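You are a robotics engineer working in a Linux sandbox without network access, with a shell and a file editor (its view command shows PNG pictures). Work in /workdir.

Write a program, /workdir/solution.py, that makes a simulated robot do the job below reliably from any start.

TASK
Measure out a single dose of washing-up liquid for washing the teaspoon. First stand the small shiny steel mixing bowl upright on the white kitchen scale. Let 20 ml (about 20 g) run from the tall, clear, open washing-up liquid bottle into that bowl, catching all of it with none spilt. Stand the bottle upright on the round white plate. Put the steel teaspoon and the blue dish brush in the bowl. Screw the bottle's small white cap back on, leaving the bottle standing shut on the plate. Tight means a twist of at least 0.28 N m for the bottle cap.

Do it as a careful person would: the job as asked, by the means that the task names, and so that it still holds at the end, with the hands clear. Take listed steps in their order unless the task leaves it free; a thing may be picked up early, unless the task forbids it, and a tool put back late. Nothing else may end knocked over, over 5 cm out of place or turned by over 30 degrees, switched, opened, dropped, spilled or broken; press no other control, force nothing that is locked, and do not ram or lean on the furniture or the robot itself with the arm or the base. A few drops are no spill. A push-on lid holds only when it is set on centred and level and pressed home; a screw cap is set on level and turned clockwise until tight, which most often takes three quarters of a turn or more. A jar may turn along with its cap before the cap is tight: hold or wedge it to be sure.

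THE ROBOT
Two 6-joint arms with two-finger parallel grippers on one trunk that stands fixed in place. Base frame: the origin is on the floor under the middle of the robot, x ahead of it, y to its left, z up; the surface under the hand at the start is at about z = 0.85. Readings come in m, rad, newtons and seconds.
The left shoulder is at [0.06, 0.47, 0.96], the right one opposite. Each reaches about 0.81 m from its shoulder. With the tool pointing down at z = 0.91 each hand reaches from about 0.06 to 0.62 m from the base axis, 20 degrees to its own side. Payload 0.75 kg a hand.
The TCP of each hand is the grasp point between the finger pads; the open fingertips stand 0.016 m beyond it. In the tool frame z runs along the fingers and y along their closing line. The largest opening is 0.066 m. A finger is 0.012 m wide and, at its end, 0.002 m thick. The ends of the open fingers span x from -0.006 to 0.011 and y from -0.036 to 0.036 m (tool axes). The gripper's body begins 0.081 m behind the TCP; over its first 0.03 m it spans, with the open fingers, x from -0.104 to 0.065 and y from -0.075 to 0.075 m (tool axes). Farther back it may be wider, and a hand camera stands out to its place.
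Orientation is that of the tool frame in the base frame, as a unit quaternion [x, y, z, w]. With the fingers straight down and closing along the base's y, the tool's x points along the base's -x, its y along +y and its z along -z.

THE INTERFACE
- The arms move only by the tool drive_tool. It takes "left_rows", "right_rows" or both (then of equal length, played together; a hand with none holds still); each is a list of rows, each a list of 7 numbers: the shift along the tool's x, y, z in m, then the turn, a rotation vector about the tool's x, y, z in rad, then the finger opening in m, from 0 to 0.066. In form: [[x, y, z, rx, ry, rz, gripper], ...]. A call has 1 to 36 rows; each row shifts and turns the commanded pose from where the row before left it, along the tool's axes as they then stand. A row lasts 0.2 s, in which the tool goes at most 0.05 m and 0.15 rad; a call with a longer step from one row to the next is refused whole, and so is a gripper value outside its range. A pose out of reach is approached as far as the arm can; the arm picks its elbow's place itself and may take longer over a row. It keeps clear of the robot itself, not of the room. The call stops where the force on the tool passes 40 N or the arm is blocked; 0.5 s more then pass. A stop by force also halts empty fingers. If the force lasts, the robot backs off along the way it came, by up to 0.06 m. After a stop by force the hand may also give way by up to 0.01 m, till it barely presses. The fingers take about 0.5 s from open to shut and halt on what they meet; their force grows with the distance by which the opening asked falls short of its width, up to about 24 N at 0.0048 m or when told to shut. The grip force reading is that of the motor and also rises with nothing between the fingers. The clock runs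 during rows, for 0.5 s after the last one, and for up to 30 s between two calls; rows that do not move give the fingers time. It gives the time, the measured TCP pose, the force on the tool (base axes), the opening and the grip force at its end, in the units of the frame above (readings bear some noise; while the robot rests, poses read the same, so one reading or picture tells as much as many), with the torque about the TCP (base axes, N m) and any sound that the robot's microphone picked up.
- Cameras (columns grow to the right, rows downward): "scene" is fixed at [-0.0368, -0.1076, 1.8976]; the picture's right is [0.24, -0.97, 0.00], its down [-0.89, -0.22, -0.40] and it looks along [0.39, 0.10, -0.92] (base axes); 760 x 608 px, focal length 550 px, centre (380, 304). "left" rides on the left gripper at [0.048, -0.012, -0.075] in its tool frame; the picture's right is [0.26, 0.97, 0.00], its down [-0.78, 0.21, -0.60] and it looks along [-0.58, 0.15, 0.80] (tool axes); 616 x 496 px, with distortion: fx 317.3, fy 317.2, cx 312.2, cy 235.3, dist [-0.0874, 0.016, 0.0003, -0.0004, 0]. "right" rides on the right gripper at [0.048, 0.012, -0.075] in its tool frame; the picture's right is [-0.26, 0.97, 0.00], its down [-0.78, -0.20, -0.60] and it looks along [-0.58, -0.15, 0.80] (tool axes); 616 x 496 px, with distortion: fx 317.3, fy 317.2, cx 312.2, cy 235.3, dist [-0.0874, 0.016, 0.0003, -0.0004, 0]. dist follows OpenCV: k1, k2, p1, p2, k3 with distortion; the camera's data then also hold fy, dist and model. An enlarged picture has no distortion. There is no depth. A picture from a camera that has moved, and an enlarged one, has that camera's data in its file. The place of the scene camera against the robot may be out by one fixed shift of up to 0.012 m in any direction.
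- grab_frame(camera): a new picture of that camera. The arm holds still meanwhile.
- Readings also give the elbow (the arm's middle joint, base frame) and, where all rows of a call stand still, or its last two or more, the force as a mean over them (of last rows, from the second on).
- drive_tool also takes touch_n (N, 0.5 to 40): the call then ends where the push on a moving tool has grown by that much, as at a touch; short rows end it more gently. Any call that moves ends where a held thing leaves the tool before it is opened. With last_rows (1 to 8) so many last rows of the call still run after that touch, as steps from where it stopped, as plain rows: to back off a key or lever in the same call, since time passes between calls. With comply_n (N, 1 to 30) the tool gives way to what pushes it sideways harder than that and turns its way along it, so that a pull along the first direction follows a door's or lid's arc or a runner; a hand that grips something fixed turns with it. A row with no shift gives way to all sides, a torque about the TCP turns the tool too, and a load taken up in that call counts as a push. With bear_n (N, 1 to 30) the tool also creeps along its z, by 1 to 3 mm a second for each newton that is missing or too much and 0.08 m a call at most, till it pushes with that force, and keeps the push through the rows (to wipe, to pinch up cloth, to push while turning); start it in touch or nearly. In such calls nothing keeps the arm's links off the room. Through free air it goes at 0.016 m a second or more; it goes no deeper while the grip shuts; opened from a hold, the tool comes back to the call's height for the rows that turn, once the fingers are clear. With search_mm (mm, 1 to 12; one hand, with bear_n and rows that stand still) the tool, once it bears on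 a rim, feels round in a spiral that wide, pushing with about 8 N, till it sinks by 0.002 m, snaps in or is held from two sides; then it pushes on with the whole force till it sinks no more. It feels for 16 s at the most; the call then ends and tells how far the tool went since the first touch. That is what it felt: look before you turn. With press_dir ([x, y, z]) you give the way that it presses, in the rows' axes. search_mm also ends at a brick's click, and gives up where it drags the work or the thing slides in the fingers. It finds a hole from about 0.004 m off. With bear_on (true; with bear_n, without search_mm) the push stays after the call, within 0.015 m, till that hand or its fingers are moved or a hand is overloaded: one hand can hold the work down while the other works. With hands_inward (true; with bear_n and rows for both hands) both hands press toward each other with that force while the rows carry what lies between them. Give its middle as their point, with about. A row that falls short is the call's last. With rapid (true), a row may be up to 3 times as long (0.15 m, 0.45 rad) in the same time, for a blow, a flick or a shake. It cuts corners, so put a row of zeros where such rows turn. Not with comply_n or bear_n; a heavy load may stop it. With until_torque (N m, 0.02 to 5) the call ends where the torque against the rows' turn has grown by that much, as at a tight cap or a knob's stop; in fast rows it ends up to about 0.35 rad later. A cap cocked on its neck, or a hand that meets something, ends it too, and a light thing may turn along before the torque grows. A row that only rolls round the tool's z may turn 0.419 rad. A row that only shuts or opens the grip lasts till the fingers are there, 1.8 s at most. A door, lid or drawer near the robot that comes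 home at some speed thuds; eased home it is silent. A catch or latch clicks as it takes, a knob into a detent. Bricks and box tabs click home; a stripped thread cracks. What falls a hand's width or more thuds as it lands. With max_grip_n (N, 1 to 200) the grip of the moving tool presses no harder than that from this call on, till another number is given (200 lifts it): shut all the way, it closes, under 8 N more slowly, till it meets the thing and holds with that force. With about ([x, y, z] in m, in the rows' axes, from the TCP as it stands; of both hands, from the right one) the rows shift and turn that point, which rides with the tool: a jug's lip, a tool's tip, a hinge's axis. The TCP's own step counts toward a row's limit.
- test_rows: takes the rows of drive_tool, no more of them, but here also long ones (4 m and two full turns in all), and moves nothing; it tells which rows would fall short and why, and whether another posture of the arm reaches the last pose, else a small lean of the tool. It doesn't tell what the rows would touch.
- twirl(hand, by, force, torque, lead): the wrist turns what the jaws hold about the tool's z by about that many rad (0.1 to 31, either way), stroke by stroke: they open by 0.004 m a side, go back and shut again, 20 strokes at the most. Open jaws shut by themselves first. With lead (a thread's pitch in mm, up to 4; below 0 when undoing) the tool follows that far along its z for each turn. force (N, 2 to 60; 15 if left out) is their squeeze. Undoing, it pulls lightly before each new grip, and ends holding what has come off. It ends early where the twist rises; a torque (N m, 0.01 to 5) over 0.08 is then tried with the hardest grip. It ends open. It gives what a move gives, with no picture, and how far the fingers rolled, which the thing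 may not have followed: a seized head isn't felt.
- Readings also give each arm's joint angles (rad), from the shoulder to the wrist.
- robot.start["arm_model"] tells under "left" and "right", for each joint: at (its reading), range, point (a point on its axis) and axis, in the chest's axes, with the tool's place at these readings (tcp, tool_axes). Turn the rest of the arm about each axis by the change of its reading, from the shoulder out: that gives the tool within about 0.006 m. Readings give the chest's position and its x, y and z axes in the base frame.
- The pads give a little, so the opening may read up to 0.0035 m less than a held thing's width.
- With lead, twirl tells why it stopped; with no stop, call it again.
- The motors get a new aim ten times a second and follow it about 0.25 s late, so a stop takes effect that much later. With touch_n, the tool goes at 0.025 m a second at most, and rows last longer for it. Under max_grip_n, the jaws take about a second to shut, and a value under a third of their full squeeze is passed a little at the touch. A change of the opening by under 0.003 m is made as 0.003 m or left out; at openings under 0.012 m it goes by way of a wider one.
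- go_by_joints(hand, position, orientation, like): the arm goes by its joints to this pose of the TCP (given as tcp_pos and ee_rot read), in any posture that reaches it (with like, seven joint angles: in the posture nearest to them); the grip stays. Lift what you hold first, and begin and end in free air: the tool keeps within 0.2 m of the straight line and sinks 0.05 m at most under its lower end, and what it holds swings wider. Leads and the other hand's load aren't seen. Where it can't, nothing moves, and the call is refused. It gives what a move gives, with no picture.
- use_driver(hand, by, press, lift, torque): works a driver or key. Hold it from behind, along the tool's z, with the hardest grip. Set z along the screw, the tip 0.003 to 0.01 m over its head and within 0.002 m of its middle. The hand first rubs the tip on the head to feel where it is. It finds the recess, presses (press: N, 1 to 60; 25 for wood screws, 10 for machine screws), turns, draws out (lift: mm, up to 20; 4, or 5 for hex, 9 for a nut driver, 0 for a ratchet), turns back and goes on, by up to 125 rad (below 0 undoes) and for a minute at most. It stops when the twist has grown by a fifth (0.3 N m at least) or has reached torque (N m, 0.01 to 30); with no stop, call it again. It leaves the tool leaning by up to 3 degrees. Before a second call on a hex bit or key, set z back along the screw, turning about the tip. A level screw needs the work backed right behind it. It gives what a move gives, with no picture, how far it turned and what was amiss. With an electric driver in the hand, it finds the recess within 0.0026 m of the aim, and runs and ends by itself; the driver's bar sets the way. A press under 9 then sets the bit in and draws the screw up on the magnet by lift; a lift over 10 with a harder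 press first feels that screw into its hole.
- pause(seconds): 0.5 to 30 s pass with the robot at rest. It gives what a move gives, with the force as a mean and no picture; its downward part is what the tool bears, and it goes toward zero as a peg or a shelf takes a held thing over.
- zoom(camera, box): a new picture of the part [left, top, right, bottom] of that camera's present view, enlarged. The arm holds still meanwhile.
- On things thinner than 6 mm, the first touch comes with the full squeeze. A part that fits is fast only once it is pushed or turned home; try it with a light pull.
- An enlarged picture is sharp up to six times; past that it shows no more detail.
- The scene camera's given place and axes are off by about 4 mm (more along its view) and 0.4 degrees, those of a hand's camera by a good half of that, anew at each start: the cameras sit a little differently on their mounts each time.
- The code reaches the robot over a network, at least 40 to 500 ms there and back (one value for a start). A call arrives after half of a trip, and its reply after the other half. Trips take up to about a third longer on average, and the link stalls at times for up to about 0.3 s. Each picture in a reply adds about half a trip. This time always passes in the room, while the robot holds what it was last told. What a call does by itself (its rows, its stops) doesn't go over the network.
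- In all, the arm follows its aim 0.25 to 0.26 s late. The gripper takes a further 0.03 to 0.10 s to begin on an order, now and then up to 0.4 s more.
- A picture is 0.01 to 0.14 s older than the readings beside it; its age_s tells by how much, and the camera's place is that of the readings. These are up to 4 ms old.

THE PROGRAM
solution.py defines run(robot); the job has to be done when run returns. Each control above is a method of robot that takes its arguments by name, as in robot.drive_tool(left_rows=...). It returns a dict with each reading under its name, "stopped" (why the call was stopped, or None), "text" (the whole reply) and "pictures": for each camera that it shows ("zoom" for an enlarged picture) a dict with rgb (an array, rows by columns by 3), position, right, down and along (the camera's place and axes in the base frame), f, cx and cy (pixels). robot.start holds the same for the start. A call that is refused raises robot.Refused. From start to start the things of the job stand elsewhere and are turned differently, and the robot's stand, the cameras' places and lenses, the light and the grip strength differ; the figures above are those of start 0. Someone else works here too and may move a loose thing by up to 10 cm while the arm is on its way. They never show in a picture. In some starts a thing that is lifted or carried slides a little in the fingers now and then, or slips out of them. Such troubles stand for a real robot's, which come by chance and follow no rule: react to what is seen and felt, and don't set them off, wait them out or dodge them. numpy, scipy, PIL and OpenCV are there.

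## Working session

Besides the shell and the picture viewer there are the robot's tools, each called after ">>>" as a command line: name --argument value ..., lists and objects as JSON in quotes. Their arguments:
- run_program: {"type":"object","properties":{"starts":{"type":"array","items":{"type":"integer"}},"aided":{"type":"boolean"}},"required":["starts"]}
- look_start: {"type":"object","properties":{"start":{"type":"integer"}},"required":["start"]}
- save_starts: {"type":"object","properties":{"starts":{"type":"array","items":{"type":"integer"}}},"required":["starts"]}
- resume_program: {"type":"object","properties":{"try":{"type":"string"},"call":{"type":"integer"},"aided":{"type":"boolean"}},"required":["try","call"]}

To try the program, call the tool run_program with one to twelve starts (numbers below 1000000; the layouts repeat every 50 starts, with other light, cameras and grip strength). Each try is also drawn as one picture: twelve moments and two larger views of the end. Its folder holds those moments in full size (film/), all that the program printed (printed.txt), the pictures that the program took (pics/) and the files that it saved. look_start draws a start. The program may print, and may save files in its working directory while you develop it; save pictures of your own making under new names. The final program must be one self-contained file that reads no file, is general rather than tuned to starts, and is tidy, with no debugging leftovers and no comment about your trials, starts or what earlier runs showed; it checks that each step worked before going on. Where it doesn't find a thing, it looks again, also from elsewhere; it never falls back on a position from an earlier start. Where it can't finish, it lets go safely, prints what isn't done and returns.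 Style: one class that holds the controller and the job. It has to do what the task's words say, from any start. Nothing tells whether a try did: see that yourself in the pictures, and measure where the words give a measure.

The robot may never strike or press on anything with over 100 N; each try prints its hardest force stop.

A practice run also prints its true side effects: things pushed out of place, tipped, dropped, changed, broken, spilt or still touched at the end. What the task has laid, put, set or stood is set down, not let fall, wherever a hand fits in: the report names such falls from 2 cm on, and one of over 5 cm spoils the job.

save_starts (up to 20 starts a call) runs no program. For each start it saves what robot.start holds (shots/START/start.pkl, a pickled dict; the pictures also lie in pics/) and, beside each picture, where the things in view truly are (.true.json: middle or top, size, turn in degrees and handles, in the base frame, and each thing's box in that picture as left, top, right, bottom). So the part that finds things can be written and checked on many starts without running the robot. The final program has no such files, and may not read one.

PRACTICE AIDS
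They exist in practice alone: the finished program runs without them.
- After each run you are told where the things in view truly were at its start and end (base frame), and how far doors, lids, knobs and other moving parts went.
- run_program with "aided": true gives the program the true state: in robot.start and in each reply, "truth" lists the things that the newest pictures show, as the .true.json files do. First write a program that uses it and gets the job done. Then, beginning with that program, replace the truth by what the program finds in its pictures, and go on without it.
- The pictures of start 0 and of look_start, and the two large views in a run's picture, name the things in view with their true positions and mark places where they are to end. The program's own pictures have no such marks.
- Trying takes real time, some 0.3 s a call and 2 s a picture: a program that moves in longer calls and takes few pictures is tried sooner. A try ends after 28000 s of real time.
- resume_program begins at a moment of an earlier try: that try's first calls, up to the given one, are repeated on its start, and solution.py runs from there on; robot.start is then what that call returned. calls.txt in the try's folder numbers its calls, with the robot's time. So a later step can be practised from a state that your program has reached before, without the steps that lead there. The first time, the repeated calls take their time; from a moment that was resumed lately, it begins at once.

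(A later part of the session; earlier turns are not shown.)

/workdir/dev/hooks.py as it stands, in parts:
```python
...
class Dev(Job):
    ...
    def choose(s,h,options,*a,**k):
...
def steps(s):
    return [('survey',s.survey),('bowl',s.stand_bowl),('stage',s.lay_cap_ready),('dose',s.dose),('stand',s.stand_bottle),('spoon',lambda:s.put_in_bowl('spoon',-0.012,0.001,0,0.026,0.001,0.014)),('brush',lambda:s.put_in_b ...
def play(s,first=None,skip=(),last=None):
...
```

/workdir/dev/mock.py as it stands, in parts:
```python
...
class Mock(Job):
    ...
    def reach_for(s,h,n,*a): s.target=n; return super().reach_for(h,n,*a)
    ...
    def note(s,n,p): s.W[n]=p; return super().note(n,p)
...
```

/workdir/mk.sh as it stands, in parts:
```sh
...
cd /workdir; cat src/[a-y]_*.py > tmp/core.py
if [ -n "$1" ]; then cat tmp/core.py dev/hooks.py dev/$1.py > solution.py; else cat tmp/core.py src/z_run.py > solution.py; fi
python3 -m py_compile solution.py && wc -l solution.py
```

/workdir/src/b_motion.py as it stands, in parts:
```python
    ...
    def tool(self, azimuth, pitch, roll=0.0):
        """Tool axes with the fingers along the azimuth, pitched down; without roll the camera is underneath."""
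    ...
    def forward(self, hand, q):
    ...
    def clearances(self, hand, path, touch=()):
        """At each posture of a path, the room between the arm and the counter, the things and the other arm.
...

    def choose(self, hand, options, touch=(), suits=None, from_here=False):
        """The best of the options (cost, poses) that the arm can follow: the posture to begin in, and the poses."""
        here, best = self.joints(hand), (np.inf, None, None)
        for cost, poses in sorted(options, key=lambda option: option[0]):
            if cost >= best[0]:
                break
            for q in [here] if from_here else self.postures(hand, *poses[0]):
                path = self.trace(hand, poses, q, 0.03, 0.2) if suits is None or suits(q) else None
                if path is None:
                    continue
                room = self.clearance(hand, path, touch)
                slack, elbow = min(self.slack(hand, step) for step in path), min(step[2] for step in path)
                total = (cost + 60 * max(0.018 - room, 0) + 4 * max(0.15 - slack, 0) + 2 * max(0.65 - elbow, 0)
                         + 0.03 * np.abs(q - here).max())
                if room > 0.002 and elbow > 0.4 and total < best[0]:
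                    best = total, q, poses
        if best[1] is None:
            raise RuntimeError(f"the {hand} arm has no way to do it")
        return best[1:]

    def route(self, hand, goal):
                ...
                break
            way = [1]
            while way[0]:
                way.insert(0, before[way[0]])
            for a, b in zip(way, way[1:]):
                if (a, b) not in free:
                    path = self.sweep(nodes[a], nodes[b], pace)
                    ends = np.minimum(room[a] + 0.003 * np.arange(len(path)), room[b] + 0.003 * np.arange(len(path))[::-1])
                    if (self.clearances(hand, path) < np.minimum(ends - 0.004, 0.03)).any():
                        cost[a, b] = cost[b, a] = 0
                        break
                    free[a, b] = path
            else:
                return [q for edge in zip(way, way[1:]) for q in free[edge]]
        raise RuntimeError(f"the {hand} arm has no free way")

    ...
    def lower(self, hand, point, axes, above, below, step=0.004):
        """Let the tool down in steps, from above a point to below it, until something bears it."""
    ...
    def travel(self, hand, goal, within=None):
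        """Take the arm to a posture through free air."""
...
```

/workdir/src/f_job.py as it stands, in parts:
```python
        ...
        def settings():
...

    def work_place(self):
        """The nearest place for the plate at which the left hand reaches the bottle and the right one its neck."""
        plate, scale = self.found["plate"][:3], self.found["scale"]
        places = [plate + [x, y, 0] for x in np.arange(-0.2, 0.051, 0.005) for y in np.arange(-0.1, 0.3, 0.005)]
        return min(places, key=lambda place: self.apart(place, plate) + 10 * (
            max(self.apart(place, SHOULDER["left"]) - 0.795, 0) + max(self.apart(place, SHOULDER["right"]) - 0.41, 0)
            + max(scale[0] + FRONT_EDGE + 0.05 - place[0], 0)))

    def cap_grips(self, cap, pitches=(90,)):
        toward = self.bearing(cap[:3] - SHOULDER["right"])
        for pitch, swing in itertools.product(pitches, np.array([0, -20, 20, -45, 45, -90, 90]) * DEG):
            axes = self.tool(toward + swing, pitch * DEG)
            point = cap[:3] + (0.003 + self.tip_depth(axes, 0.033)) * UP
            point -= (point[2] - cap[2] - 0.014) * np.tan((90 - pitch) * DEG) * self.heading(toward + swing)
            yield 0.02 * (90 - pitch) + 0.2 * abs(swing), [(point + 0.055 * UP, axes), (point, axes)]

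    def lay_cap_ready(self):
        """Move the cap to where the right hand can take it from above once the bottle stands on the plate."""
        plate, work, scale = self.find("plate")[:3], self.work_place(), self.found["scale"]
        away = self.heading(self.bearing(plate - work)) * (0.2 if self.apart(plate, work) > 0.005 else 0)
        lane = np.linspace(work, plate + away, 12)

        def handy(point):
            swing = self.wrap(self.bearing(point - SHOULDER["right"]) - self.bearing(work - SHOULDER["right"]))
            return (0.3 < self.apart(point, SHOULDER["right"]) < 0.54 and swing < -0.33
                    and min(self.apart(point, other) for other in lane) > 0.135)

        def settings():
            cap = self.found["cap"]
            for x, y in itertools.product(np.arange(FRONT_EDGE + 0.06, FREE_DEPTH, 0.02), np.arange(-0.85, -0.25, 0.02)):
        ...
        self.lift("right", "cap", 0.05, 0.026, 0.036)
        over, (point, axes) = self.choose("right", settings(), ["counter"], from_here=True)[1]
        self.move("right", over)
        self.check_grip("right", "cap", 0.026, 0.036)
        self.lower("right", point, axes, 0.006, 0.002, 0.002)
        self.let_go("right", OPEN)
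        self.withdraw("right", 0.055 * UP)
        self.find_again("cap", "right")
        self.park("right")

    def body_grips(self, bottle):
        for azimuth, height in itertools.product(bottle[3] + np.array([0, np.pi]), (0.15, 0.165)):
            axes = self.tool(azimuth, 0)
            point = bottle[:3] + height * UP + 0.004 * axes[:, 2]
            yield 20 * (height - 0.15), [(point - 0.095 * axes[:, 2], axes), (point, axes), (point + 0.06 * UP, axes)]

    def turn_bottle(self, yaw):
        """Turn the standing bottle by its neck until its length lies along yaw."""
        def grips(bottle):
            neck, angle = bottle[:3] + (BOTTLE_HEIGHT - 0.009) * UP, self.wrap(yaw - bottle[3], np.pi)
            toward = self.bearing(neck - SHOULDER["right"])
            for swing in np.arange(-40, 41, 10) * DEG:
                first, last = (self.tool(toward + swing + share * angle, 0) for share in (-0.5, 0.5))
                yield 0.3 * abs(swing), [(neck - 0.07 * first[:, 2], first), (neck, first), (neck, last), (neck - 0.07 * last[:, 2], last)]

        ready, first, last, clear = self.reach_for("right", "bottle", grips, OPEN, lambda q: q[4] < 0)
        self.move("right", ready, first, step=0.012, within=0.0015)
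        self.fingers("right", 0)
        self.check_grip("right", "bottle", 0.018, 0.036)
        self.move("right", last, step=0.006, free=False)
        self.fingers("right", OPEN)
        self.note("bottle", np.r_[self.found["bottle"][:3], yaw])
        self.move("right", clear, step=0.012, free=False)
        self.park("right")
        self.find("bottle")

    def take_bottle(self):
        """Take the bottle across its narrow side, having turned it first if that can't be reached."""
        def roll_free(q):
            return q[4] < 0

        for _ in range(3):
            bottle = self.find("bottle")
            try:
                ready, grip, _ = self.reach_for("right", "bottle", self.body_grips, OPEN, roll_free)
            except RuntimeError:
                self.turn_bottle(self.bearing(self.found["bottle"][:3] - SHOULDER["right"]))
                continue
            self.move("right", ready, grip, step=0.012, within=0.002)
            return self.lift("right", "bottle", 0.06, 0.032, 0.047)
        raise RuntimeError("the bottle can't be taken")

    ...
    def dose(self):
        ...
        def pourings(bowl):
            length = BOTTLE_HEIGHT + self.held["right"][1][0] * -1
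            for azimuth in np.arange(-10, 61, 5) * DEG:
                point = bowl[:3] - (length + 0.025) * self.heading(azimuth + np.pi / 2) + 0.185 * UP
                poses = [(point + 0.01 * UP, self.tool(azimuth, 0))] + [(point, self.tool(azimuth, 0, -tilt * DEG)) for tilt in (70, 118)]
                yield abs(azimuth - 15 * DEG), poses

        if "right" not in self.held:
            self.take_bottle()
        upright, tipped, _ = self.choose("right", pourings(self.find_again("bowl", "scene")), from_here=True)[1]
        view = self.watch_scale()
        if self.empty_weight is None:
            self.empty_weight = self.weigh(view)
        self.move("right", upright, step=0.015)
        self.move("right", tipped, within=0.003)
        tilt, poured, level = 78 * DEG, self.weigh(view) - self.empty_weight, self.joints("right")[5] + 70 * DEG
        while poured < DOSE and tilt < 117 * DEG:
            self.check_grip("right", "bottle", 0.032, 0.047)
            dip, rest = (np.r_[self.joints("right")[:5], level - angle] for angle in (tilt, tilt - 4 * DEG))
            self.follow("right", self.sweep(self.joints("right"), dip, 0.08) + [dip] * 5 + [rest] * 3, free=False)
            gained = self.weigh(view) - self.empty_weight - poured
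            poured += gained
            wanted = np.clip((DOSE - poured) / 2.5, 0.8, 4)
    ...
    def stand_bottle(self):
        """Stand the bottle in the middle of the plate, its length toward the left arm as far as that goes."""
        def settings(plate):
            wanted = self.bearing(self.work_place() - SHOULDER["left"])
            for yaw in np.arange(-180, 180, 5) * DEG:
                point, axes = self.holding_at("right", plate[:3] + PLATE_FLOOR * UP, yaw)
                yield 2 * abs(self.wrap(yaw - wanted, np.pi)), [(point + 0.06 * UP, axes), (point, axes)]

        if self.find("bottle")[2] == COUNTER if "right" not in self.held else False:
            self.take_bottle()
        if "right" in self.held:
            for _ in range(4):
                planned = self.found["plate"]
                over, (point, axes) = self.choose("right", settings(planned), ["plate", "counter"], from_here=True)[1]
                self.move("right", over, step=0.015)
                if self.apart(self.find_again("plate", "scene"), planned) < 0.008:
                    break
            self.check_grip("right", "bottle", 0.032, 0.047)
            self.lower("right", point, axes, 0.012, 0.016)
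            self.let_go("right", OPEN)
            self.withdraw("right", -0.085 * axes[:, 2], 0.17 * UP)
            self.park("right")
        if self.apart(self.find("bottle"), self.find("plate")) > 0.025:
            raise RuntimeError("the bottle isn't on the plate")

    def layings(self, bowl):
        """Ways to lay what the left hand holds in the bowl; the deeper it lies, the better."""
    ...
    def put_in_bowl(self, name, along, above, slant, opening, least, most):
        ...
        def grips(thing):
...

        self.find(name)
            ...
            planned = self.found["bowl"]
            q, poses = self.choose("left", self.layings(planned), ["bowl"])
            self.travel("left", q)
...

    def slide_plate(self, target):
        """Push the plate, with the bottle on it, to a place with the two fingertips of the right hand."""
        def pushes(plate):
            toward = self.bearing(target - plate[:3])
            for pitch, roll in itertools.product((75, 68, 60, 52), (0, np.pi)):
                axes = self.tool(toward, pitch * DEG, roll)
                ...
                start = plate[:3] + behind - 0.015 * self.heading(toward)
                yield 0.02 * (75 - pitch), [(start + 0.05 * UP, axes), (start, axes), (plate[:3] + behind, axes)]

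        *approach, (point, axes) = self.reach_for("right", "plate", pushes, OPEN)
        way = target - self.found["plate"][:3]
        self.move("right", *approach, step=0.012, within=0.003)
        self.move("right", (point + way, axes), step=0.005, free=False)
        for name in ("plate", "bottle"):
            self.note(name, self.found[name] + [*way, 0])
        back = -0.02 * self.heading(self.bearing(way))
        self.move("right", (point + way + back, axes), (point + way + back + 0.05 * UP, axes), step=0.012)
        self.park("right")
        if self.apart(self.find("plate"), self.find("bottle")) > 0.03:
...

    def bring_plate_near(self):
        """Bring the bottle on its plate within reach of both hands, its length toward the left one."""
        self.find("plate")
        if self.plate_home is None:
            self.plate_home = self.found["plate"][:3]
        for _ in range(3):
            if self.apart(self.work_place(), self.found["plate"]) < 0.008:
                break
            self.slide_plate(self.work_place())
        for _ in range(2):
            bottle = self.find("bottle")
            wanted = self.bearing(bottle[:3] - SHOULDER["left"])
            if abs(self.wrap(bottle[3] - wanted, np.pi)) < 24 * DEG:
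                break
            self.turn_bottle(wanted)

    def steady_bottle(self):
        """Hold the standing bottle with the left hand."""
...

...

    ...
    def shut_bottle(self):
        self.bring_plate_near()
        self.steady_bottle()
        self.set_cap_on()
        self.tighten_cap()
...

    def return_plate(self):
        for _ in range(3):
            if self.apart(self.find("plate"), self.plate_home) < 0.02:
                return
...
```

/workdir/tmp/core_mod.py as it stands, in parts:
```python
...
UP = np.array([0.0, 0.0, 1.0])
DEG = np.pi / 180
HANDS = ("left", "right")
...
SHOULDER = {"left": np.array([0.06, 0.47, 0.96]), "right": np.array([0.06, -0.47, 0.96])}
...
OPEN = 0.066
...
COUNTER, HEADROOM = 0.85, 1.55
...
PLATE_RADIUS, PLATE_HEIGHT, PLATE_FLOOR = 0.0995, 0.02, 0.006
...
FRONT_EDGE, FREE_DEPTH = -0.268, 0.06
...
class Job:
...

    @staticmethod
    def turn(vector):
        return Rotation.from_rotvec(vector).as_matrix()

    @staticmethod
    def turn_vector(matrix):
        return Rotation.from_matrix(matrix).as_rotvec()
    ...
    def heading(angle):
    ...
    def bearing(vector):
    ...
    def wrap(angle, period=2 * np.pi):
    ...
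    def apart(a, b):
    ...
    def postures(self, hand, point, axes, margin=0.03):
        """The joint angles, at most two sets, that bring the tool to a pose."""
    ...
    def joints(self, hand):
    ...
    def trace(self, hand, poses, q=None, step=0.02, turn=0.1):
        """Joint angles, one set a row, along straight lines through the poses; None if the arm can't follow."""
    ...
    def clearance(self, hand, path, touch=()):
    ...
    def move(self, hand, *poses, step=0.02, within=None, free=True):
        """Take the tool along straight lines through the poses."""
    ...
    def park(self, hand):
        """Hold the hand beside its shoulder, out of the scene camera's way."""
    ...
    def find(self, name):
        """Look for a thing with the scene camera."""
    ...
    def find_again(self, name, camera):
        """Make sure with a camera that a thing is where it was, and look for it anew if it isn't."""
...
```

```bash
cd /workdir; python3 - <<'E'
import re
p='src/f_job.py'; s=open(p).read()
s=s.replace('''self.choose("left", self.layings(planned), ["bowl"])''','''self.choose("left", self.layings(planned), ["bowl", "scale", "spoon"])''')
a=s.index('    def work_place(self):'); b=s.index('    def cap_grips(')
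s=s[:a]+'''    def work_place(self):
        """The nearest place for the plate at which the left hand reaches the bottle and the right one its neck."""
        plate, scale = self.found["plate"][:3], self.found["scale"]
        places = plate + np.array([[x, y, 0] for x in np.arange(-0.2, 0.051, 0.005) for y in np.arange(-0.1, 0.3, 0.005)])
        left, right = (np.linalg.norm((places - SHOULDER[hand])[:, :2], axis=1) for hand in HANDS)
        faults = (left - 0.795).clip(0) + (right - 0.41).clip(0) + (scale[0] + FRONT_EDGE + 0.05 - places[:, 0]).clip(0)
        for name in set(self.found) & set(self.obstacles) - {"plate"}:
            if self.apart(self.found[name], plate) > 0.06:
                posts = np.array(self.obstacles[name])
                room = (np.linalg.norm(places[:, None, :2] - posts[:, :2], axis=2) - posts[:, 2]).min(1)
                faults += 2 * (PLATE_RADIUS + 0.01 - room).clip(0)
        return places[np.argmin(np.linalg.norm(places - plate, axis=1) + 10 * faults)]

'''+s[b:]
s=s.replace('''        plate, work, scale = self.find("plate")[:3], self.work_place(), self.found["scale"]
        away = self.heading(self.bearing(plate - work)) * (0.2 if self.apart(plate, work) > 0.005 else 0)
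        lane = np.linspace(work, plate + away, 12)
''','''        plate, scale = self.find("plate")[:3], self.found["scale"]
''')
s=s.replace('''self.bearing(work - SHOULDER["right"]))
            return (0.3 < self.apart(point, SHOULDER["right"]) < 0.54 and swing < -0.33
                    and min(self.apart(point, other) for other in lane) > 0.135)''','''self.bearing(plate - SHOULDER["right"]))
            return 0.3 < self.apart(point, SHOULDER["right"]) < 0.54 and swing < -0.33 and self.apart(point, plate) > 0.145''')
s=s.replace('''itertools.product((75, 68, 60, 52), (0, np.pi))''','''itertools.product((90, 82, 75, 68, 60, 52), (0, np.pi))''').replace('''yield 0.02 * (75 - pitch), [(start''','''yield 0.02 * (90 - pitch), [(start''')
s=s.replace('''        way = target - self.found["plate"][:3]
        self.move("right", *approach, step=0.012, within=0.003)
        self.move("right", (point + way, axes), step=0.005, free=False)
        for name in ("plate", "bottle"):
            self.note(name, self.found[name] + [*way, 0])
''','''        way = target - self.found["plate"][:3]
        if self.plate_home is None:
            self.plate_home = self.found["plate"][:3]
        self.move("right", *approach, step=0.012, within=0.003)
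        self.move("right", (point + way, axes), step=0.005, free=False)
        for name in ("plate", "bottle") if self.found["bottle"][2] > COUNTER else ("plate",):
            self.note(name, self.found[name] + [*way, 0])
''')
s=s.replace('''        self.park("right")
        if self.apart(self.find("plate"), self.find("bottle")) > 0.03:
            raise RuntimeError("the bottle has left the middle of the plate")
''','''        self.park("right")
''')
a=s.index('    def bring_plate_near(self):'); b=s.index('    def steady_bottle(')
s=s[:a]+'''    def bring_plate_near(self):
        """Slide the plate to where both hands reach a bottle on it, if it stands too far off."""
        for _ in range(3):
            if self.apart(self.find("plate"), self.work_place()) < 0.008:
                break
            self.slide_plate(self.work_place())

    def face_bottle(self):
        """Have the bottle's length point to the left arm."""
        for _ in range(2):
            bottle = self.find("bottle")
            wanted = self.bearing(bottle[:3] - SHOULDER["left"])
            if abs(self.wrap(bottle[3] - wanted, np.pi)) < 24 * DEG:
                break
            self.turn_bottle(wanted)

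'''+s[b:]
s=s.replace('''        self.bring_plate_near()
        self.steady_bottle()''','''        self.bring_plate_near()
        self.face_bottle()
        self.steady_bottle()''')
s=s.replace('''            if self.apart(self.find("plate"), self.plate_home) < 0.02:''','''            if self.plate_home is None or self.apart(self.find("plate"), self.plate_home) < 0.02:''')
open(p,'w').write(s)
for p in('dev/hooks.py','dev/mock.py'):
    s=open(p).read(); s=s.replace("('stage',s.lay_cap_ready)","('near',s.bring_plate_near),('stage',s.lay_cap_ready)"); open(p,'w').write(s)
E
time ./py dev/mock.py 2>&1 | cut -c1-260
```

```text
 0   3s rows 1331 TURN spoon+1mm z30 r17 brush+0mm z77 r20
 1   4s rows 1457 SLIDE18 spoon+0mm z60 r9 brush+3mm z80 r13 SLIDE18
 2   1s rows  402 SLIDE3 FAIL in dose: the right arm has no way to do it @dose
 3   6s rows 1417 SLIDE9 spoon+5mm z58 r13 brush+5mm z82 r18 SLIDE9 FAIL in back: the right arm has no free way @return_plate>slide_plate>slide_plate>park>travel>route
 4   5s rows 1458 SLIDE9 spoon+2mm z31 r17 brush+0mm z77 r21 SLIDE9
 5   5s rows 1409 SLIDE2 spoon+3mm z36 r14 brush+0mm z77 r20 SLIDE2
 6   3s rows 1335 TURN spoon+3mm z36 r14 brush+0mm z77 r22
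 7   5s rows 1574 SLIDE9 stand_bottle(c1.0 r44 0s) spoon+3mm z54 r11 brush+3mm z80 r19 TURN SLIDE9
 8   3s rows 1259 spoon+2mm z31 r17 brush+0mm z77 r21
 9   1s rows  313 FAIL in dose: the right arm has no way to do it @dose
10   6s rows 1576 SLIDE9 spoon+11mm z67 r17 brush+5mm z82 r14 SLIDE2 SLIDE10
11   0s rows  156 SLIDE8 FAIL in near: the right arm has no way to do it @bring_plate_near>slide_plate>slide_plate>reach_for>reach_for
12   3s rows 1309 SLIDE1 spoon+3mm z36 r14 brush+0mm z77 r22
13   4s rows 1471 SLIDE18 spoon+0mm z54 r9 brush+7mm z84 r18 SLIDE18
14   5s rows 1536 SLIDE7 TURN spoon+1mm z32 r18 brush+0mm z77 r20 SLIDE7
15   5s rows 1437 SLIDE6 spoon+7mm z44 r18 brush+3mm z80 r19 SLIDE6
16   5s rows 1554 SLIDE7 spoon+4mm z66 r9 brush+6mm z83 r13 SLIDE8 SLIDE12
17   5s rows 1470 SLIDE5 spoon+3mm z49 r10 brush+0mm z77 r20 SLIDE5
18   5s rows 1497 SLIDE20 cap(c1.0 r17 0s) spoon(c1.0 r23 0s) spoon+0mm z34 r5 brush+0mm z77 r20 SLIDE20
19   5s rows 1553 SLIDE7 TURN spoon+1mm z46 r9 brush+0mm z77 r20 SLIDE7
20   3s rows 1362 TURN spoon+1mm z30 r17 brush+0mm z77 r21
21   3s rows 1408 SLIDE2 TURN spoon+1mm z46 r9 brush+0mm z77 r22
22   4s rows 1518 SLIDE4 stand_bottle(c1.0 r44 0s) spoon+1mm z41 r9 brush+1mm z78 r18 TURN SLIDE4
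23   0s rows  153 SLIDE1 FAIL in near: the right arm has no way to do it @bring_plate_near>slide_plate>slide_plate>reach_for>reach_for
24   6s rows 1550 SLIDE3 TURN spoon+1mm z46 r9 brush+0mm z77 r22 SLIDE3
25   5s rows 1559 SLIDE18 spoon(c1.0 r17 0s) spoon+6mm z53 r15 brush+5mm z82 r17 SLIDE1 SLIDE18
26   5s rows 1635 SLIDE8 TURN stand_bottle(c1.0 r44 0s) spoon+1mm z41 r9 brush+1mm z78 r18 TURN SLIDE8
27   4s rows 1579 SLIDE15 stand_bottle(c1.0 r44 0s) spoon+7mm z50 r14 brush+3mm z80 r19 TURN SLIDE15
28   1s rows  256 TURN FAIL in dose: the right arm has no way to do it @dose>take_bottle>turn_bottle>turn_bottle>reach_for>reach_for
29   5s rows 1429 SLIDE3 spoon+3mm z38 r14 brush+0mm z77 r20 SLIDE3
30   0s rows  152 SLIDE3 FAIL in near: the right arm has no way to do it @bring_plate_near>slide_plate>slide_plate>reach_for>reach_for
31   3s rows 1408 SLIDE4 plate(c0.0 r4 0s) spoon+1mm z32 r18 brush+0mm z77 r22 SLIDE4
32   3s rows 1244 spoon+1mm z30 r17 brush+0mm z77 r21
33   3s rows 1245 spoon+1mm z30 r23 brush+0mm z77 r21
34   4s rows 1457 SLIDE8 spoon+0mm z53 r11 brush+1mm z78 r14 SLIDE8
35   3s rows 1312 SLIDE2 spoon+3mm z34 r20 brush+0mm z77 r20
36   5s rows 1440 SLIDE6 spoon+9mm z53 r18 brush+0mm z77 r18 SLIDE6
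37   4s rows 1458 SLIDE10 spoon+5mm z36 r14 brush+0mm z77 r22 SLIDE10
38   5s rows 1433 SLIDE6 cap(c1.0 r17 0s) spoon+1mm z46 r9 brush+0mm z77 r22 SLIDE6
39   1s rows  393 SLIDE6 FAIL in dose: the right arm has no way to do it @dose
real	1m14.092s
user	2m20.882s
sys	0m1.050s
```

```bash
cd /workdir; cat > dev/why.py <<'E'
from dev.mock import *
def blame(s,h,path,touch):
    out=[]; full=dict(s.obstacles)
    for n in list(full)+[None]:
        s.obstacles={n:full[n]} if n else {}
        r=s.clearance(h,path,touch); out.append((n,round(r*1e3)))
    s.obstacles=full; base=out[-1][1]
    return [o for o in out if o[1]<8 and (o[1]<base or o[0] is None)]
class M(Mock):
    def choose(s,h,options,touch=(),suits=None,from_here=False):
        options=sorted(options,key=lambda o:o[0])
        try: return Mock.choose(s,h,options,touch,suits,from_here)
        except RuntimeError:
            s.last=['--- %s %s %d here %s'%(traceback.extract_stack()[-2].name,s.target,len(options),s.joints(h).round(2))]
            for c,poses in options[:int(os.environ.get('N',12))]:
                r=[]
                for q in [s.joints(h)] if from_here else s.postures(h,*poses[0]):
                    path=s.trace(h,poses,q,.03,.2)
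                    r.append(('no trace',[len(s.postures(h,*p)) for p in poses]) if path is None else (blame(s,h,path,touch),float(round(min(p[2] for p in path),2))))
                s.last.append('%.2f %s %s %s'%(c,poses[-1][0].round(3),poses[-1][1][:,2].round(2),r))
            raise
for i in sys.argv[1:]:
    s=M(int(i),int(os.environ.get('SHAKE',0))); s.last=[]
    try:
        for n,f in steps(s): f()
    except Exception as e: print(i,n,e); print('\n'.join(s.last))
    print({k:v.round(3).tolist() for k,v in s.W.items()}, s.work_place())
E
N=6 ./py dev/why.py 2 9 39 11 23 30 28 3
```

```text
2 dose the right arm has no way to do it
--- dose bottle 15 here [ 0.8   0.51  1.51  0.04 -0.45 -0.04]
0.00 [0.611 0.008 1.053] [0.97 0.26 0.  ] [('no trace', [2, 2, 2])]
0.09 [0.597 0.005 1.053] [0.98 0.17 0.  ] [('no trace', [2, 2, 2])]
0.09 [0.625 0.012 1.053] [0.94 0.34 0.  ] [('no trace', [2, 2, 1])]
0.17 [0.583 0.003 1.053] [1.   0.09 0.  ] [('no trace', [2, 2, 2])]
0.17 [0.639 0.018 1.053] [0.91 0.42 0.  ] [('no trace', [2, 2, 1])]
0.26 [0.568 0.002 1.053] [1. 0. 0.] [('no trace', [2, 2, 2])]
{'scale': [0.568, 0.17, 0.85, 0.0], 'plate': [0.378, -0.211, 0.85, 0.0], 'bowl': [0.568, 0.17, 0.868, -0.0], 'bottle': [0.524, 0.007, 0.85, -2.356], 'spoon': [0.337, 0.093, 0.85, -0.838], 'brush': [0.35, 0.33, 0.85, -1.571], 'cap': [0.56, -0.3, 0.85, -0.262]} [ 0.378 -0.211  0.85 ]
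9 dose the right arm has no way to do it
--- dose bottle 15 here [ 0.48  0.78  1.03 -1.58 -1.59  1.33]
0.00 [0.611 0.008 1.053] [0.97 0.26 0.  ] [('no trace', [2, 2, 2])]
0.09 [0.597 0.005 1.053] [0.98 0.17 0.  ] [('no trace', [2, 2, 2])]
0.09 [0.625 0.012 1.053] [0.94 0.34 0.  ] [('no trace', [2, 2, 1])]
0.17 [0.583 0.003 1.053] [1.   0.09 0.  ] [('no trace', [2, 2, 2])]
0.17 [0.639 0.018 1.053] [0.91 0.42 0.  ] [('no trace', [2, 2, 1])]
0.26 [0.568 0.002 1.053] [1. 0. 0.] [('no trace', [2, 2, 2])]
{'scale': [0.568, 0.17, 0.85, 0.0], 'plate': [0.383, -0.247, 0.85, 0.0], 'bowl': [0.568, 0.17, 0.868, -0.0], 'bottle': [0.448, -0.045, 0.85, 2.077], 'spoon': [0.314, 0.069, 0.85, -1.658], 'brush': [0.336, 0.294, 0.85, 1.292], 'cap': [0.56, -0.34, 0.85, -0.335]} [ 0.383 -0.247  0.85 ]
39 dose the right arm has no way to do it
--- dose bottle 15 here [ 0.39  0.63  1.3  -1.58 -1.59  1.21]
0.00 [ 0.661 -0.042  1.053] [0.97 0.26 0.  ] [('no trace', [2, 2, 1])]
0.09 [ 0.647 -0.045  1.053] [0.98 0.17 0.  ] [('no trace', [2, 2, 1])]
0.09 [ 0.675 -0.038  1.053] [0.94 0.34 0.  ] [('no trace', [2, 2, 1])]
0.17 [ 0.633 -0.047  1.053] [1.   0.09 0.  ] [('no trace', [2, 2, 2])]
0.17 [ 0.689 -0.032  1.053] [0.91 0.42 0.  ] [('no trace', [2, 2, 1])]
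0.26 [ 0.618 -0.048  1.053] [1. 0. 0.] [('no trace', [2, 2, 2])]
{'scale': [0.618, 0.12, 0.85, 0.0], 'plate': [0.4, -0.245, 0.85, 0.0], 'bowl': [0.618, 0.12, 0.868, 0.0], 'bottle': [0.448, -0.097, 0.85, 1.99], 'spoon': [0.359, 0.014, 0.85, 1.414], 'brush': [0.4, 0.28, 0.85, -1.571], 'cap': [0.57, -0.35, 0.85, -0.248]} [ 0.4   -0.245  0.85 ]
11 near the right arm has no way to do it
--- reach_for plate 12 here [-0.85 -0.43  1.65  0.    1.92 -0.  ]
0.00 [ 0.585 -0.269  0.872] [-0.  0. -1.] [([('cap', -12)], 0.52)]
0.00 [ 0.585 -0.269  0.872] [-0.  0. -1.] [([('cap', -8)], 0.52)]
0.16 [ 0.587 -0.269  0.873] [-0.14  0.02 -0.99] []
0.16 [ 0.587 -0.269  0.873] [-0.14  0.02 -0.99] []
0.30 [ 0.588 -0.269  0.874] [-0.26  0.03 -0.97] []
0.30 [ 0.588 -0.269  0.873] [-0.26  0.03 -0.97] []
{'scale': [0.618, 0.07, 0.85, 0.0], 'plate': [0.484, -0.256, 0.85, 0.0], 'bowl': [0.618, 0.086, 0.868, 0.0], 'bottle': [0.604, -0.078, 0.85, 1.274], 'spoon': [0.424, -0.035, 0.85, 0.995], 'brush': [0.389, 0.192, 0.85, -1.658], 'cap': [0.618, -0.23, 0.85, 0.0]} [ 0.404 -0.246  0.85 ]
23 near the right arm has no way to do it
--- reach_for plate 12 here [-0.85 -0.43  1.65  0.    1.92 -0.  ]
0.00 [ 0.467 -0.139  0.872] [-0. -0. -1.] []
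0.00 [ 0.467 -0.139  0.872] [-0. -0. -1.] [([('bottle', -36)], 0.95)]
0.16 [ 0.468 -0.138  0.873] [-0.1  -0.1  -0.99] []
0.16 [ 0.468 -0.138  0.873] [-0.1  -0.1  -0.99] [([('bottle', -36)], 0.64)]
0.30 [ 0.469 -0.137  0.874] [-0.18 -0.18 -0.97] []
0.30 [ 0.469 -0.137  0.873] [-0.18 -0.18 -0.97] []
{'scale': [0.568, 0.17, 0.85, 0.0], 'plate': [0.395, -0.211, 0.85, 0.0], 'bowl': [0.568, 0.17, 0.868, -0.0], 'bottle': [0.529, -0.047, 0.85, -1.71], 'spoon': [0.341, -0.016, 0.85, 0.035], 'brush': [0.35, 0.33, 0.85, -1.571], 'cap': [0.568, -0.13, 0.85, 0.0]} [ 0.385 -0.221  0.85 ]
30 near the right arm has no way to do it
--- reach_for plate 12 here [-0.85 -0.43  1.65  0.    1.92 -0.  ]
0.00 [ 0.464 -0.115  0.872] [-0. -0. -1.] []
0.00 [ 0.464 -0.115  0.872] [-0. -0. -1.] [([('bottle', -4)], 0.83)]
0.16 [ 0.465 -0.114  0.873] [-0.1  -0.1  -0.99] []
0.16 [ 0.465 -0.114  0.873] [-0.1  -0.1  -0.99] [([('bottle', -19)], 0.36)]
0.30 [ 0.466 -0.113  0.874] [-0.18 -0.18 -0.97] []
0.30 [ 0.466 -0.113  0.873] [-0.18 -0.18 -0.97] []
{'scale': [0.568, 0.17, 0.85, 0.0], 'plate': [0.392, -0.187, 0.85, 0.0], 'bowl': [0.568, 0.17, 0.868, -0.262], 'bottle': [0.562, 0.009, 0.85, -1.868], 'spoon': [0.425, 0.022, 0.85, -2.758], 'brush': [0.356, 0.364, 0.85, 1.484], 'cap': [0.568, -0.13, 0.85, 0.0]} [ 0.372 -0.207  0.85 ]
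28 dose the right arm has no way to do it
--- reach_for bottle 9 here [-0.85 -0.43  1.65  0.    1.92 -0.  ]
0.00 [0.489 0.02  1.134] [1.   0.04 0.  ] [('no trace', [2, 2, 2, 2]), ('no trace', [2, 2, 2, 2])]
0.05 [0.49  0.032 1.134] [ 0.99 -0.13  0.  ] [('no trace', [2, 2, 0, 2]), ('no trace', [2, 2, 0, 2])]
0.05 [0.491 0.008 1.134] [0.98 0.22 0.  ] [('no trace', [2, 0, 2, 2]), ('no trace', [2, 0, 2, 2])]
0.10 [0.492 0.044 1.134] [ 0.95 -0.3   0.  ] [('no trace', [2, 2, 0, 0]), ('no trace', [2, 2, 0, 0])]
0.10 [ 0.494 -0.004  1.134] [0.92 0.38 0.  ] []
0.16 [0.497 0.055 1.134] [ 0.89 -0.46  0.  ] [('no trace', [2, 2, 0, 0]), ('no trace', [2, 2, 0, 0])]
{'scale': [0.568, 0.17, 0.85, 0.0], 'plate': [0.389, -0.246, 0.85, 0.0], 'bowl': [0.568, 0.186, 0.868, -0.0], 'bottle': [0.559, 0.023, 0.85, 2.251], 'spoon': [0.358, 0.054, 0.85, -1.187], 'brush': [0.334, 0.266, 0.85, 1.868], 'cap': [0.56, -0.34, 0.85, -0.335]} [ 0.389 -0.246  0.85 ]
3 back the right arm has no free way

{'scale': [0.568, 0.07, 0.85, 0.0], 'plate': [0.389, -0.347, 0.85, 0.0], 'bowl': [0.568, 0.07, 0.868, -0.0], 'bottle': [0.389, -0.347, 0.856, 1.745], 'spoon': [0.559, 0.096, 0.85, -2.642], 'brush': [0.584, 0.019, 0.85, 2.057], 'cap': [0.389, -0.347, 1.132, 1.745]} [ 0.354 -0.267  0.85 ]
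```

```bash
cd /workdir; python3 - <<'E'
p='src/f_job.py'; s=open(p).read()
# carry the bottle by routes
s=s.replace('''        upright, tipped, _ = self.choose("right", pourings(self.find_again("bowl", "scene")), from_here=True)[1]
''','''        q, (upright, tipped, _) = self.choose("right", pourings(self.find_again("bowl", "scene")))
''').replace('''        self.move("right", upright, step=0.015)
        self.move("right", tipped, within=0.003)''','''        self.travel("right", q)
        self.move("right", tipped, within=0.003)''')
s=s.replace('''                over, (point, axes) = self.choose("right", settings(planned), ["plate", "counter"], from_here=True)[1]
                self.move("right", over, step=0.015)
''','''                q, (_, (point, axes)) = self.choose("right", settings(planned), ["plate", "counter"])
                self.travel("right", q)
''')
s=s.replace('''            for swing in np.arange(-40, 41, 10) * DEG:
                first, last = (self.tool(toward + swing + share * angle, 0) for share in (-0.5, 0.5))
                yield 0.3 * abs(swing), [''','''            for swing, pitch in itertools.product(np.arange(-40, 41, 10) * DEG, np.array([0, 15, 30, 45]) * DEG):
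                first, last = (self.tool(toward + swing + share * angle, pitch) for share in (-0.5, 0.5))
                yield 0.3 * abs(swing) + pitch, [''')
s=s.replace('''    def bring_plate_near(self):''','''    def drag_plate(self, target):
        """Draw the empty plate to a place with the two fingertips of the right hand in its well."""
        def grips(plate):
            toward = self.bearing(target - plate[:3])
            for roll in (0, np.pi):
                point = plate[:3] + 0.04 * self.heading(toward) + (PLATE_FLOOR + 0.016) * UP
                yield 0, [(point + 0.06 * UP, self.tool(toward, np.pi / 2, roll)), (point + 0.002 * UP, self.tool(toward, np.pi / 2, roll))]

        _, (point, axes) = self.reach_for("right", "plate", grips, OPEN)
        way = target - self.found["plate"][:3]
        if self.plate_home is None:
            self.plate_home = self.found["plate"][:3]
        self.lower("right", point, axes, 0.008, 0.008, 0.003)
        self.move("right", (point - 0.01 * UP, axes), (point - 0.01 * UP + way, axes), step=0.005, free=False)
        self.note("plate", np.r_[target, 0])
        self.move("right", (point + 0.06 * UP + way, axes), step=0.012, free=False)
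        self.park("right")

    def bring_plate_near(self):''')
s=s.replace('''            self.slide_plate(self.work_place())
''','''            (self.slide_plate if self.found["bottle"][2] > COUNTER else self.drag_plate)(self.work_place())
''')
s=s.replace("self.plate_home) < 0.02:","self.plate_home) < 0.025:")
open(p,'w').write(s)
p='src/b_motion.py'; s=open(p).read()
s=s.replace('''                    if (self.clearances(hand, path) < np.minimum(ends - 0.004, 0.03)).any():''','''                    if (self.clearances(hand, path) < np.minimum(ends - 0.004, 0.03)).any() or self.spills(hand, path):''')
s=s.replace('''    def choose(self''','''    def spills(self, hand, path):
        """Whether a path tips the open bottle too far."""
        name, _, turn = self.held.get(hand, (None,) * 3)
        return name == "bottle" and any(self.forward(hand, q)[1][2] @ turn[:, 2] < 0.85 for q in path)

    def choose(self''')
open(p,'w').write(s)
p='dev/mock.py'; s=open(p).read()
s=s.replace("    def choose(s,h","    def drag_plate(s,t): s.rep.append('DRAG%.0f'%(100*s.apart(t,s.found['plate']))); super().drag_plate(t)\n    def choose(s,h")
open(p,'w').write(s)
E
time ./py dev/mock.py 2>&1 | cut -c1-260 | sed 's/spoon+[0-9]*mm//; s/brush+[0-9]*mm//'
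```

```text
 0   4s rows  627 TURN FAIL in stand: the right arm has no free way @stand_bottle>travel>route
 1   4s rows 1445 DRAG18  z60 r9  z80 r13 SLIDE18
 2   3s rows  591 DRAG3 FAIL in stand: the right arm has no free way @stand_bottle>travel>route
 3   5s rows 1426 DRAG9  z58 r13  z82 r18 SLIDE9 FAIL in back: the right arm has no free way @return_plate>slide_plate>slide_plate>park>travel>route
 4   3s rows  608 DRAG9 FAIL in stand: the right arm has no free way @stand_bottle>travel>route
 5   4s rows  618 DRAG2 FAIL in stand: the right arm has no free way @stand_bottle>travel>route
 6   4s rows  626 TURN FAIL in stand: the right arm has no free way @stand_bottle>travel>route
 7   4s rows  619 DRAG9 FAIL in stand: the right arm has no free way @stand_bottle>travel>route
 8   3s rows 1253  z31 r17  z77 r21
 9   3s rows  508 FAIL in stand: the right arm has no free way @stand_bottle>travel>route
10   6s rows 1582 DRAG9  z67 r17  z82 r14 SLIDE2 SLIDE10
11   3s rows  591 DRAG8 FAIL in stand: the right arm has no free way @stand_bottle>travel>route
12   4s rows  595 DRAG1 FAIL in stand: the right arm has no free way @stand_bottle>travel>route
13   3s rows  614 DRAG18 FAIL in stand: the right arm has no free way @stand_bottle>travel>route
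14   3s rows  715 DRAG7 TURN FAIL in stand: the right arm has no free way @stand_bottle>travel>route
15   3s rows  596 DRAG6 FAIL in stand: the right arm has no free way @stand_bottle>travel>route
16   6s rows 1553 DRAG7  z66 r9  z83 r13 SLIDE8 SLIDE12
17   5s rows 1470 DRAG5  z49 r10  z77 r20 SLIDE5
18   4s rows  620 DRAG20 cap(c1.0 r17 0s) FAIL in stand: the right arm has no free way @stand_bottle>travel>route
19   5s rows 1519 DRAG7 TURN  z46 r9  z77 r20 SLIDE7 FAIL in back: the right arm has no free way @return_plate>slide_plate>slide_plate>park>travel>route
20   4s rows  629 TURN FAIL in stand: the right arm has no free way @stand_bottle>travel>route
21   3s rows 1421 DRAG2 TURN  z46 r9  z77 r22
22   3s rows  585 DRAG4 FAIL in stand: the right arm has no free way @stand_bottle>travel>route
23   3s rows  578 DRAG1 FAIL in stand: the right arm has no free way @stand_bottle>travel>route
24   5s rows 1564 DRAG3 TURN  z46 r9  z77 r22 SLIDE3
25   5s rows 1567 DRAG18 spoon(c1.0 r17 0s)  z53 r15  z82 r17 SLIDE1 SLIDE18
26   3s rows  703 DRAG8 TURN FAIL in stand: the right arm has no free way @stand_bottle>travel>route
27   4s rows  634 DRAG15 FAIL in stand: the right arm has no free way @stand_bottle>travel>route
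28   1s rows  256 TURN FAIL in dose: the right arm has no way to do it @dose>take_bottle>turn_bottle>turn_bottle>reach_for>reach_for
29   5s rows 1439 DRAG3  z38 r14  z77 r20 SLIDE3
30   3s rows  580 DRAG3 FAIL in stand: the right arm has no free way @stand_bottle>travel>route
31   3s rows  599 DRAG4 FAIL in stand: the right arm has no free way @stand_bottle>travel>route
32   3s rows  517 FAIL in stand: the right arm has no free way @stand_bottle>travel>route
33   3s rows  514 FAIL in stand: the right arm has no free way @stand_bottle>travel>route
34   3s rows  601 DRAG8 FAIL in stand: the right arm has no free way @stand_bottle>travel>route
35   3s rows 1320 DRAG2  z34 r20  z77 r20
36   5s rows 1450 DRAG6  z53 r18  z77 r18 SLIDE6
37   3s rows  612 DRAG10 FAIL in stand: the right arm has no free way @stand_bottle>travel>route
38   5s rows 1440 DRAG6 cap(c1.0 r17 0s)  z46 r9  z77 r22 SLIDE6
39   3s rows  601 DRAG6 FAIL in stand: the right arm has no free way @stand_bottle>travel>route
real	1m16.804s
user	2m30.236s
sys	0m0.955s
```

```bash
cd /workdir; python3 - <<'E'
p='src/f_job.py'; s=open(p).read()
s=s.replace('''pourings(self.find_again("bowl", "scene")))''','''pourings(self.find_again("bowl", "scene")), suits=self.wrist_up)''')
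s=s.replace('''settings(planned), ["plate", "counter"])''','''settings(planned), ["plate", "counter"], self.wrist_up)''')
s=s.replace('''        def roll_free(q):
            return q[4] < 0

''','').replace("OPEN, roll_free)","OPEN, self.wrist_up)").replace('''grips, OPEN, lambda q: q[4] < 0)''','''grips, OPEN, self.wrist_up)''')
s=s.replace('''    def body_grips(self''','''    @staticmethod
    def wrist_up(q):
        """Whether the wrist is bent the way that leaves its roll free for pouring."""
        return q[4] < 0

    def body_grips(self''')
open(p,'w').write(s)
E
time ./py dev/mock.py 2>&1 | cut -c1-260 | sed 's/spoon+[0-9]*mm//; s/brush+[0-9]*mm//' | grep -E "FAIL|\(c"; N=40 ./py dev/why.py 28 | cut -c1-200 | tail -25
```

```text
 0   3s rows  614 TURN FAIL in stand: the right arm has no free way @stand_bottle>travel>route
 1   3s rows  593 DRAG18 FAIL in stand: the right arm has no free way @stand_bottle>travel>route
 2   1s rows  399 DRAG3 FAIL in dose: the right arm has no way to do it @dose
 3   3s rows  609 DRAG9 FAIL in stand: the right arm has no free way @stand_bottle>travel>route
 4   2s rows  604 DRAG9 FAIL in stand: the right arm has no free way @stand_bottle>travel>route
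 6   3s rows  615 TURN FAIL in stand: the right arm has no free way @stand_bottle>travel>route
 8   3s rows  504 FAIL in stand: the right arm has no free way @stand_bottle>travel>route
 9   1s rows  313 FAIL in dose: the right arm has no way to do it @dose
11   2s rows  599 DRAG8 FAIL in stand: the right arm has no free way @stand_bottle>travel>route
13   3s rows  619 DRAG18 FAIL in stand: the right arm has no free way @stand_bottle>travel>route
14   3s rows  700 DRAG7 TURN FAIL in stand: the right arm has no free way @stand_bottle>travel>route
15   3s rows  602 DRAG6 FAIL in stand: the right arm has no free way @stand_bottle>travel>route
18   5s rows 1517 DRAG20 cap(c1.0 r17 0s) spoon(c1.0 r23 0s)  z34 r5  z77 r20 SLIDE20
19   3s rows  717 DRAG7 TURN FAIL in stand: the right arm has no free way @stand_bottle>travel>route
20   3s rows  619 TURN FAIL in stand: the right arm has no free way @stand_bottle>travel>route
21   3s rows  700 DRAG2 TURN FAIL in stand: the right arm has no free way @stand_bottle>travel>route
23   1s rows  390 DRAG1 FAIL in dose: the right arm has no way to do it @dose
24   3s rows  692 DRAG3 TURN FAIL in stand: the right arm has no free way @stand_bottle>travel>route
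25   5s rows 1576 DRAG18 spoon(c1.0 r17 0s)  z53 r15  z82 r17 SLIDE1 SLIDE18
28   1s rows  256 TURN FAIL in dose: the right arm has no way to do it @dose>take_bottle>turn_bottle>turn_bottle>reach_for>reach_for
29   3s rows  602 DRAG3 FAIL in stand: the right arm has no free way @stand_bottle>travel>route
30   1s rows  395 DRAG3 FAIL in dose: the right arm has no way to do it @dose
31   3s rows  583 DRAG4 FAIL in stand: the right arm has no free way @stand_bottle>travel>route
32   2s rows  345 FAIL in dose: the right arm has no free way @dose>travel>route
33   3s rows  519 FAIL in stand: the right arm has no free way @stand_bottle>travel>route
34   2s rows  435 DRAG8 FAIL in dose: the right arm has no free way @dose>travel>route
35   3s rows  599 DRAG2 FAIL in stand: the right arm has no free way @stand_bottle>travel>route
36   3s rows  597 DRAG6 FAIL in stand: the right arm has no free way @stand_bottle>travel>route
37   3s rows  614 DRAG10 FAIL in stand: the right arm has no free way @stand_bottle>travel>route
38   3s rows  583 DRAG6 cap(c1.0 r17 0s) FAIL in stand: the right arm has no free way @stand_bottle>travel>route
0.37 [0.495 0.043 1.152] [ 0.92 -0.29 -0.26] [('no trace', [2, 2, 0, 0]), ('no trace', [2, 2, 0, 0])]
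0.37 [ 0.497 -0.003  1.152] [ 0.89  0.37 -0.26] []
0.42 [0.499 0.054 1.152] [ 0.86 -0.45 -0.26] [('no trace', [2, 2, 0, 0]), ('no trace', [2, 2, 0, 0])]
0.42 [ 0.502 -0.013  1.152] [ 0.81  0.52 -0.26] []
0.47 [0.505 0.064 1.152] [ 0.77 -0.59 -0.26] [('no trace', [2, 2, 0, 0]), ('no trace', [2, 2, 0, 0])]
0.47 [ 0.509 -0.023  1.152] [ 0.71  0.65 -0.26] []
0.52 [0.498 0.02  1.169] [ 0.87  0.04 -0.5 ] []
0.58 [0.499 0.031 1.169] [ 0.86 -0.11 -0.5 ] [('no trace', [2, 0, 0, 0]), ('no trace', [2, 0, 0, 0])]
0.58 [0.5   0.01  1.169] [ 0.85  0.19 -0.5 ] []
0.63 [0.501 0.041 1.169] [ 0.83 -0.26 -0.5 ] [('no trace', [2, 0, 0, 0]), ('no trace', [2, 0, 0, 0])]
0.63 [ 0.503 -0.     1.169] [ 0.8   0.33 -0.5 ] []
0.68 [0.505 0.051 1.169] [ 0.77 -0.4  -0.5 ] [('no trace', [2, 2, 0, 0]), ('no trace', [2, 2, 0, 0])]
0.68 [ 0.508 -0.01   1.169] [ 0.73  0.47 -0.5 ] []
0.73 [0.511 0.06  1.169] [ 0.69 -0.53 -0.5 ] [('no trace', [1, 1, 0, 0])]
0.73 [ 0.514 -0.018  1.169] [ 0.64  0.58 -0.5 ] []
0.79 [0.51  0.021 1.183] [ 0.71  0.03 -0.71] []
0.84 [0.51  0.029 1.183] [ 0.7  -0.09 -0.71] []
0.84 [0.511 0.012 1.183] [ 0.69  0.15 -0.71] []
0.89 [0.512 0.038 1.183] [ 0.67 -0.21 -0.71] []
0.89 [0.513 0.004 1.183] [ 0.65  0.27 -0.71] []
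0.94 [0.515 0.046 1.183] [ 0.63 -0.33 -0.71] []
0.94 [ 0.517 -0.004  1.183] [ 0.6   0.38 -0.71] []
0.99 [0.52  0.053 1.183] [ 0.56 -0.43 -0.71] []
0.99 [ 0.522 -0.01   1.183] [ 0.52  0.48 -0.71] []
{'scale': [0.568, 0.17, 0.85, 0.0], 'plate': [0.389, -0.246, 0.85, 0.0], 'bowl': [0.568, 0.186, 0.868, -0.0], 'bottle': [0.559, 0.023, 0.85, 2.251], 'spoon': [0.358, 0.054, 0.85, -1.187], 'brush': [0.
real	1m1.698s
user	1m56.943s
sys	0m0.849s
```

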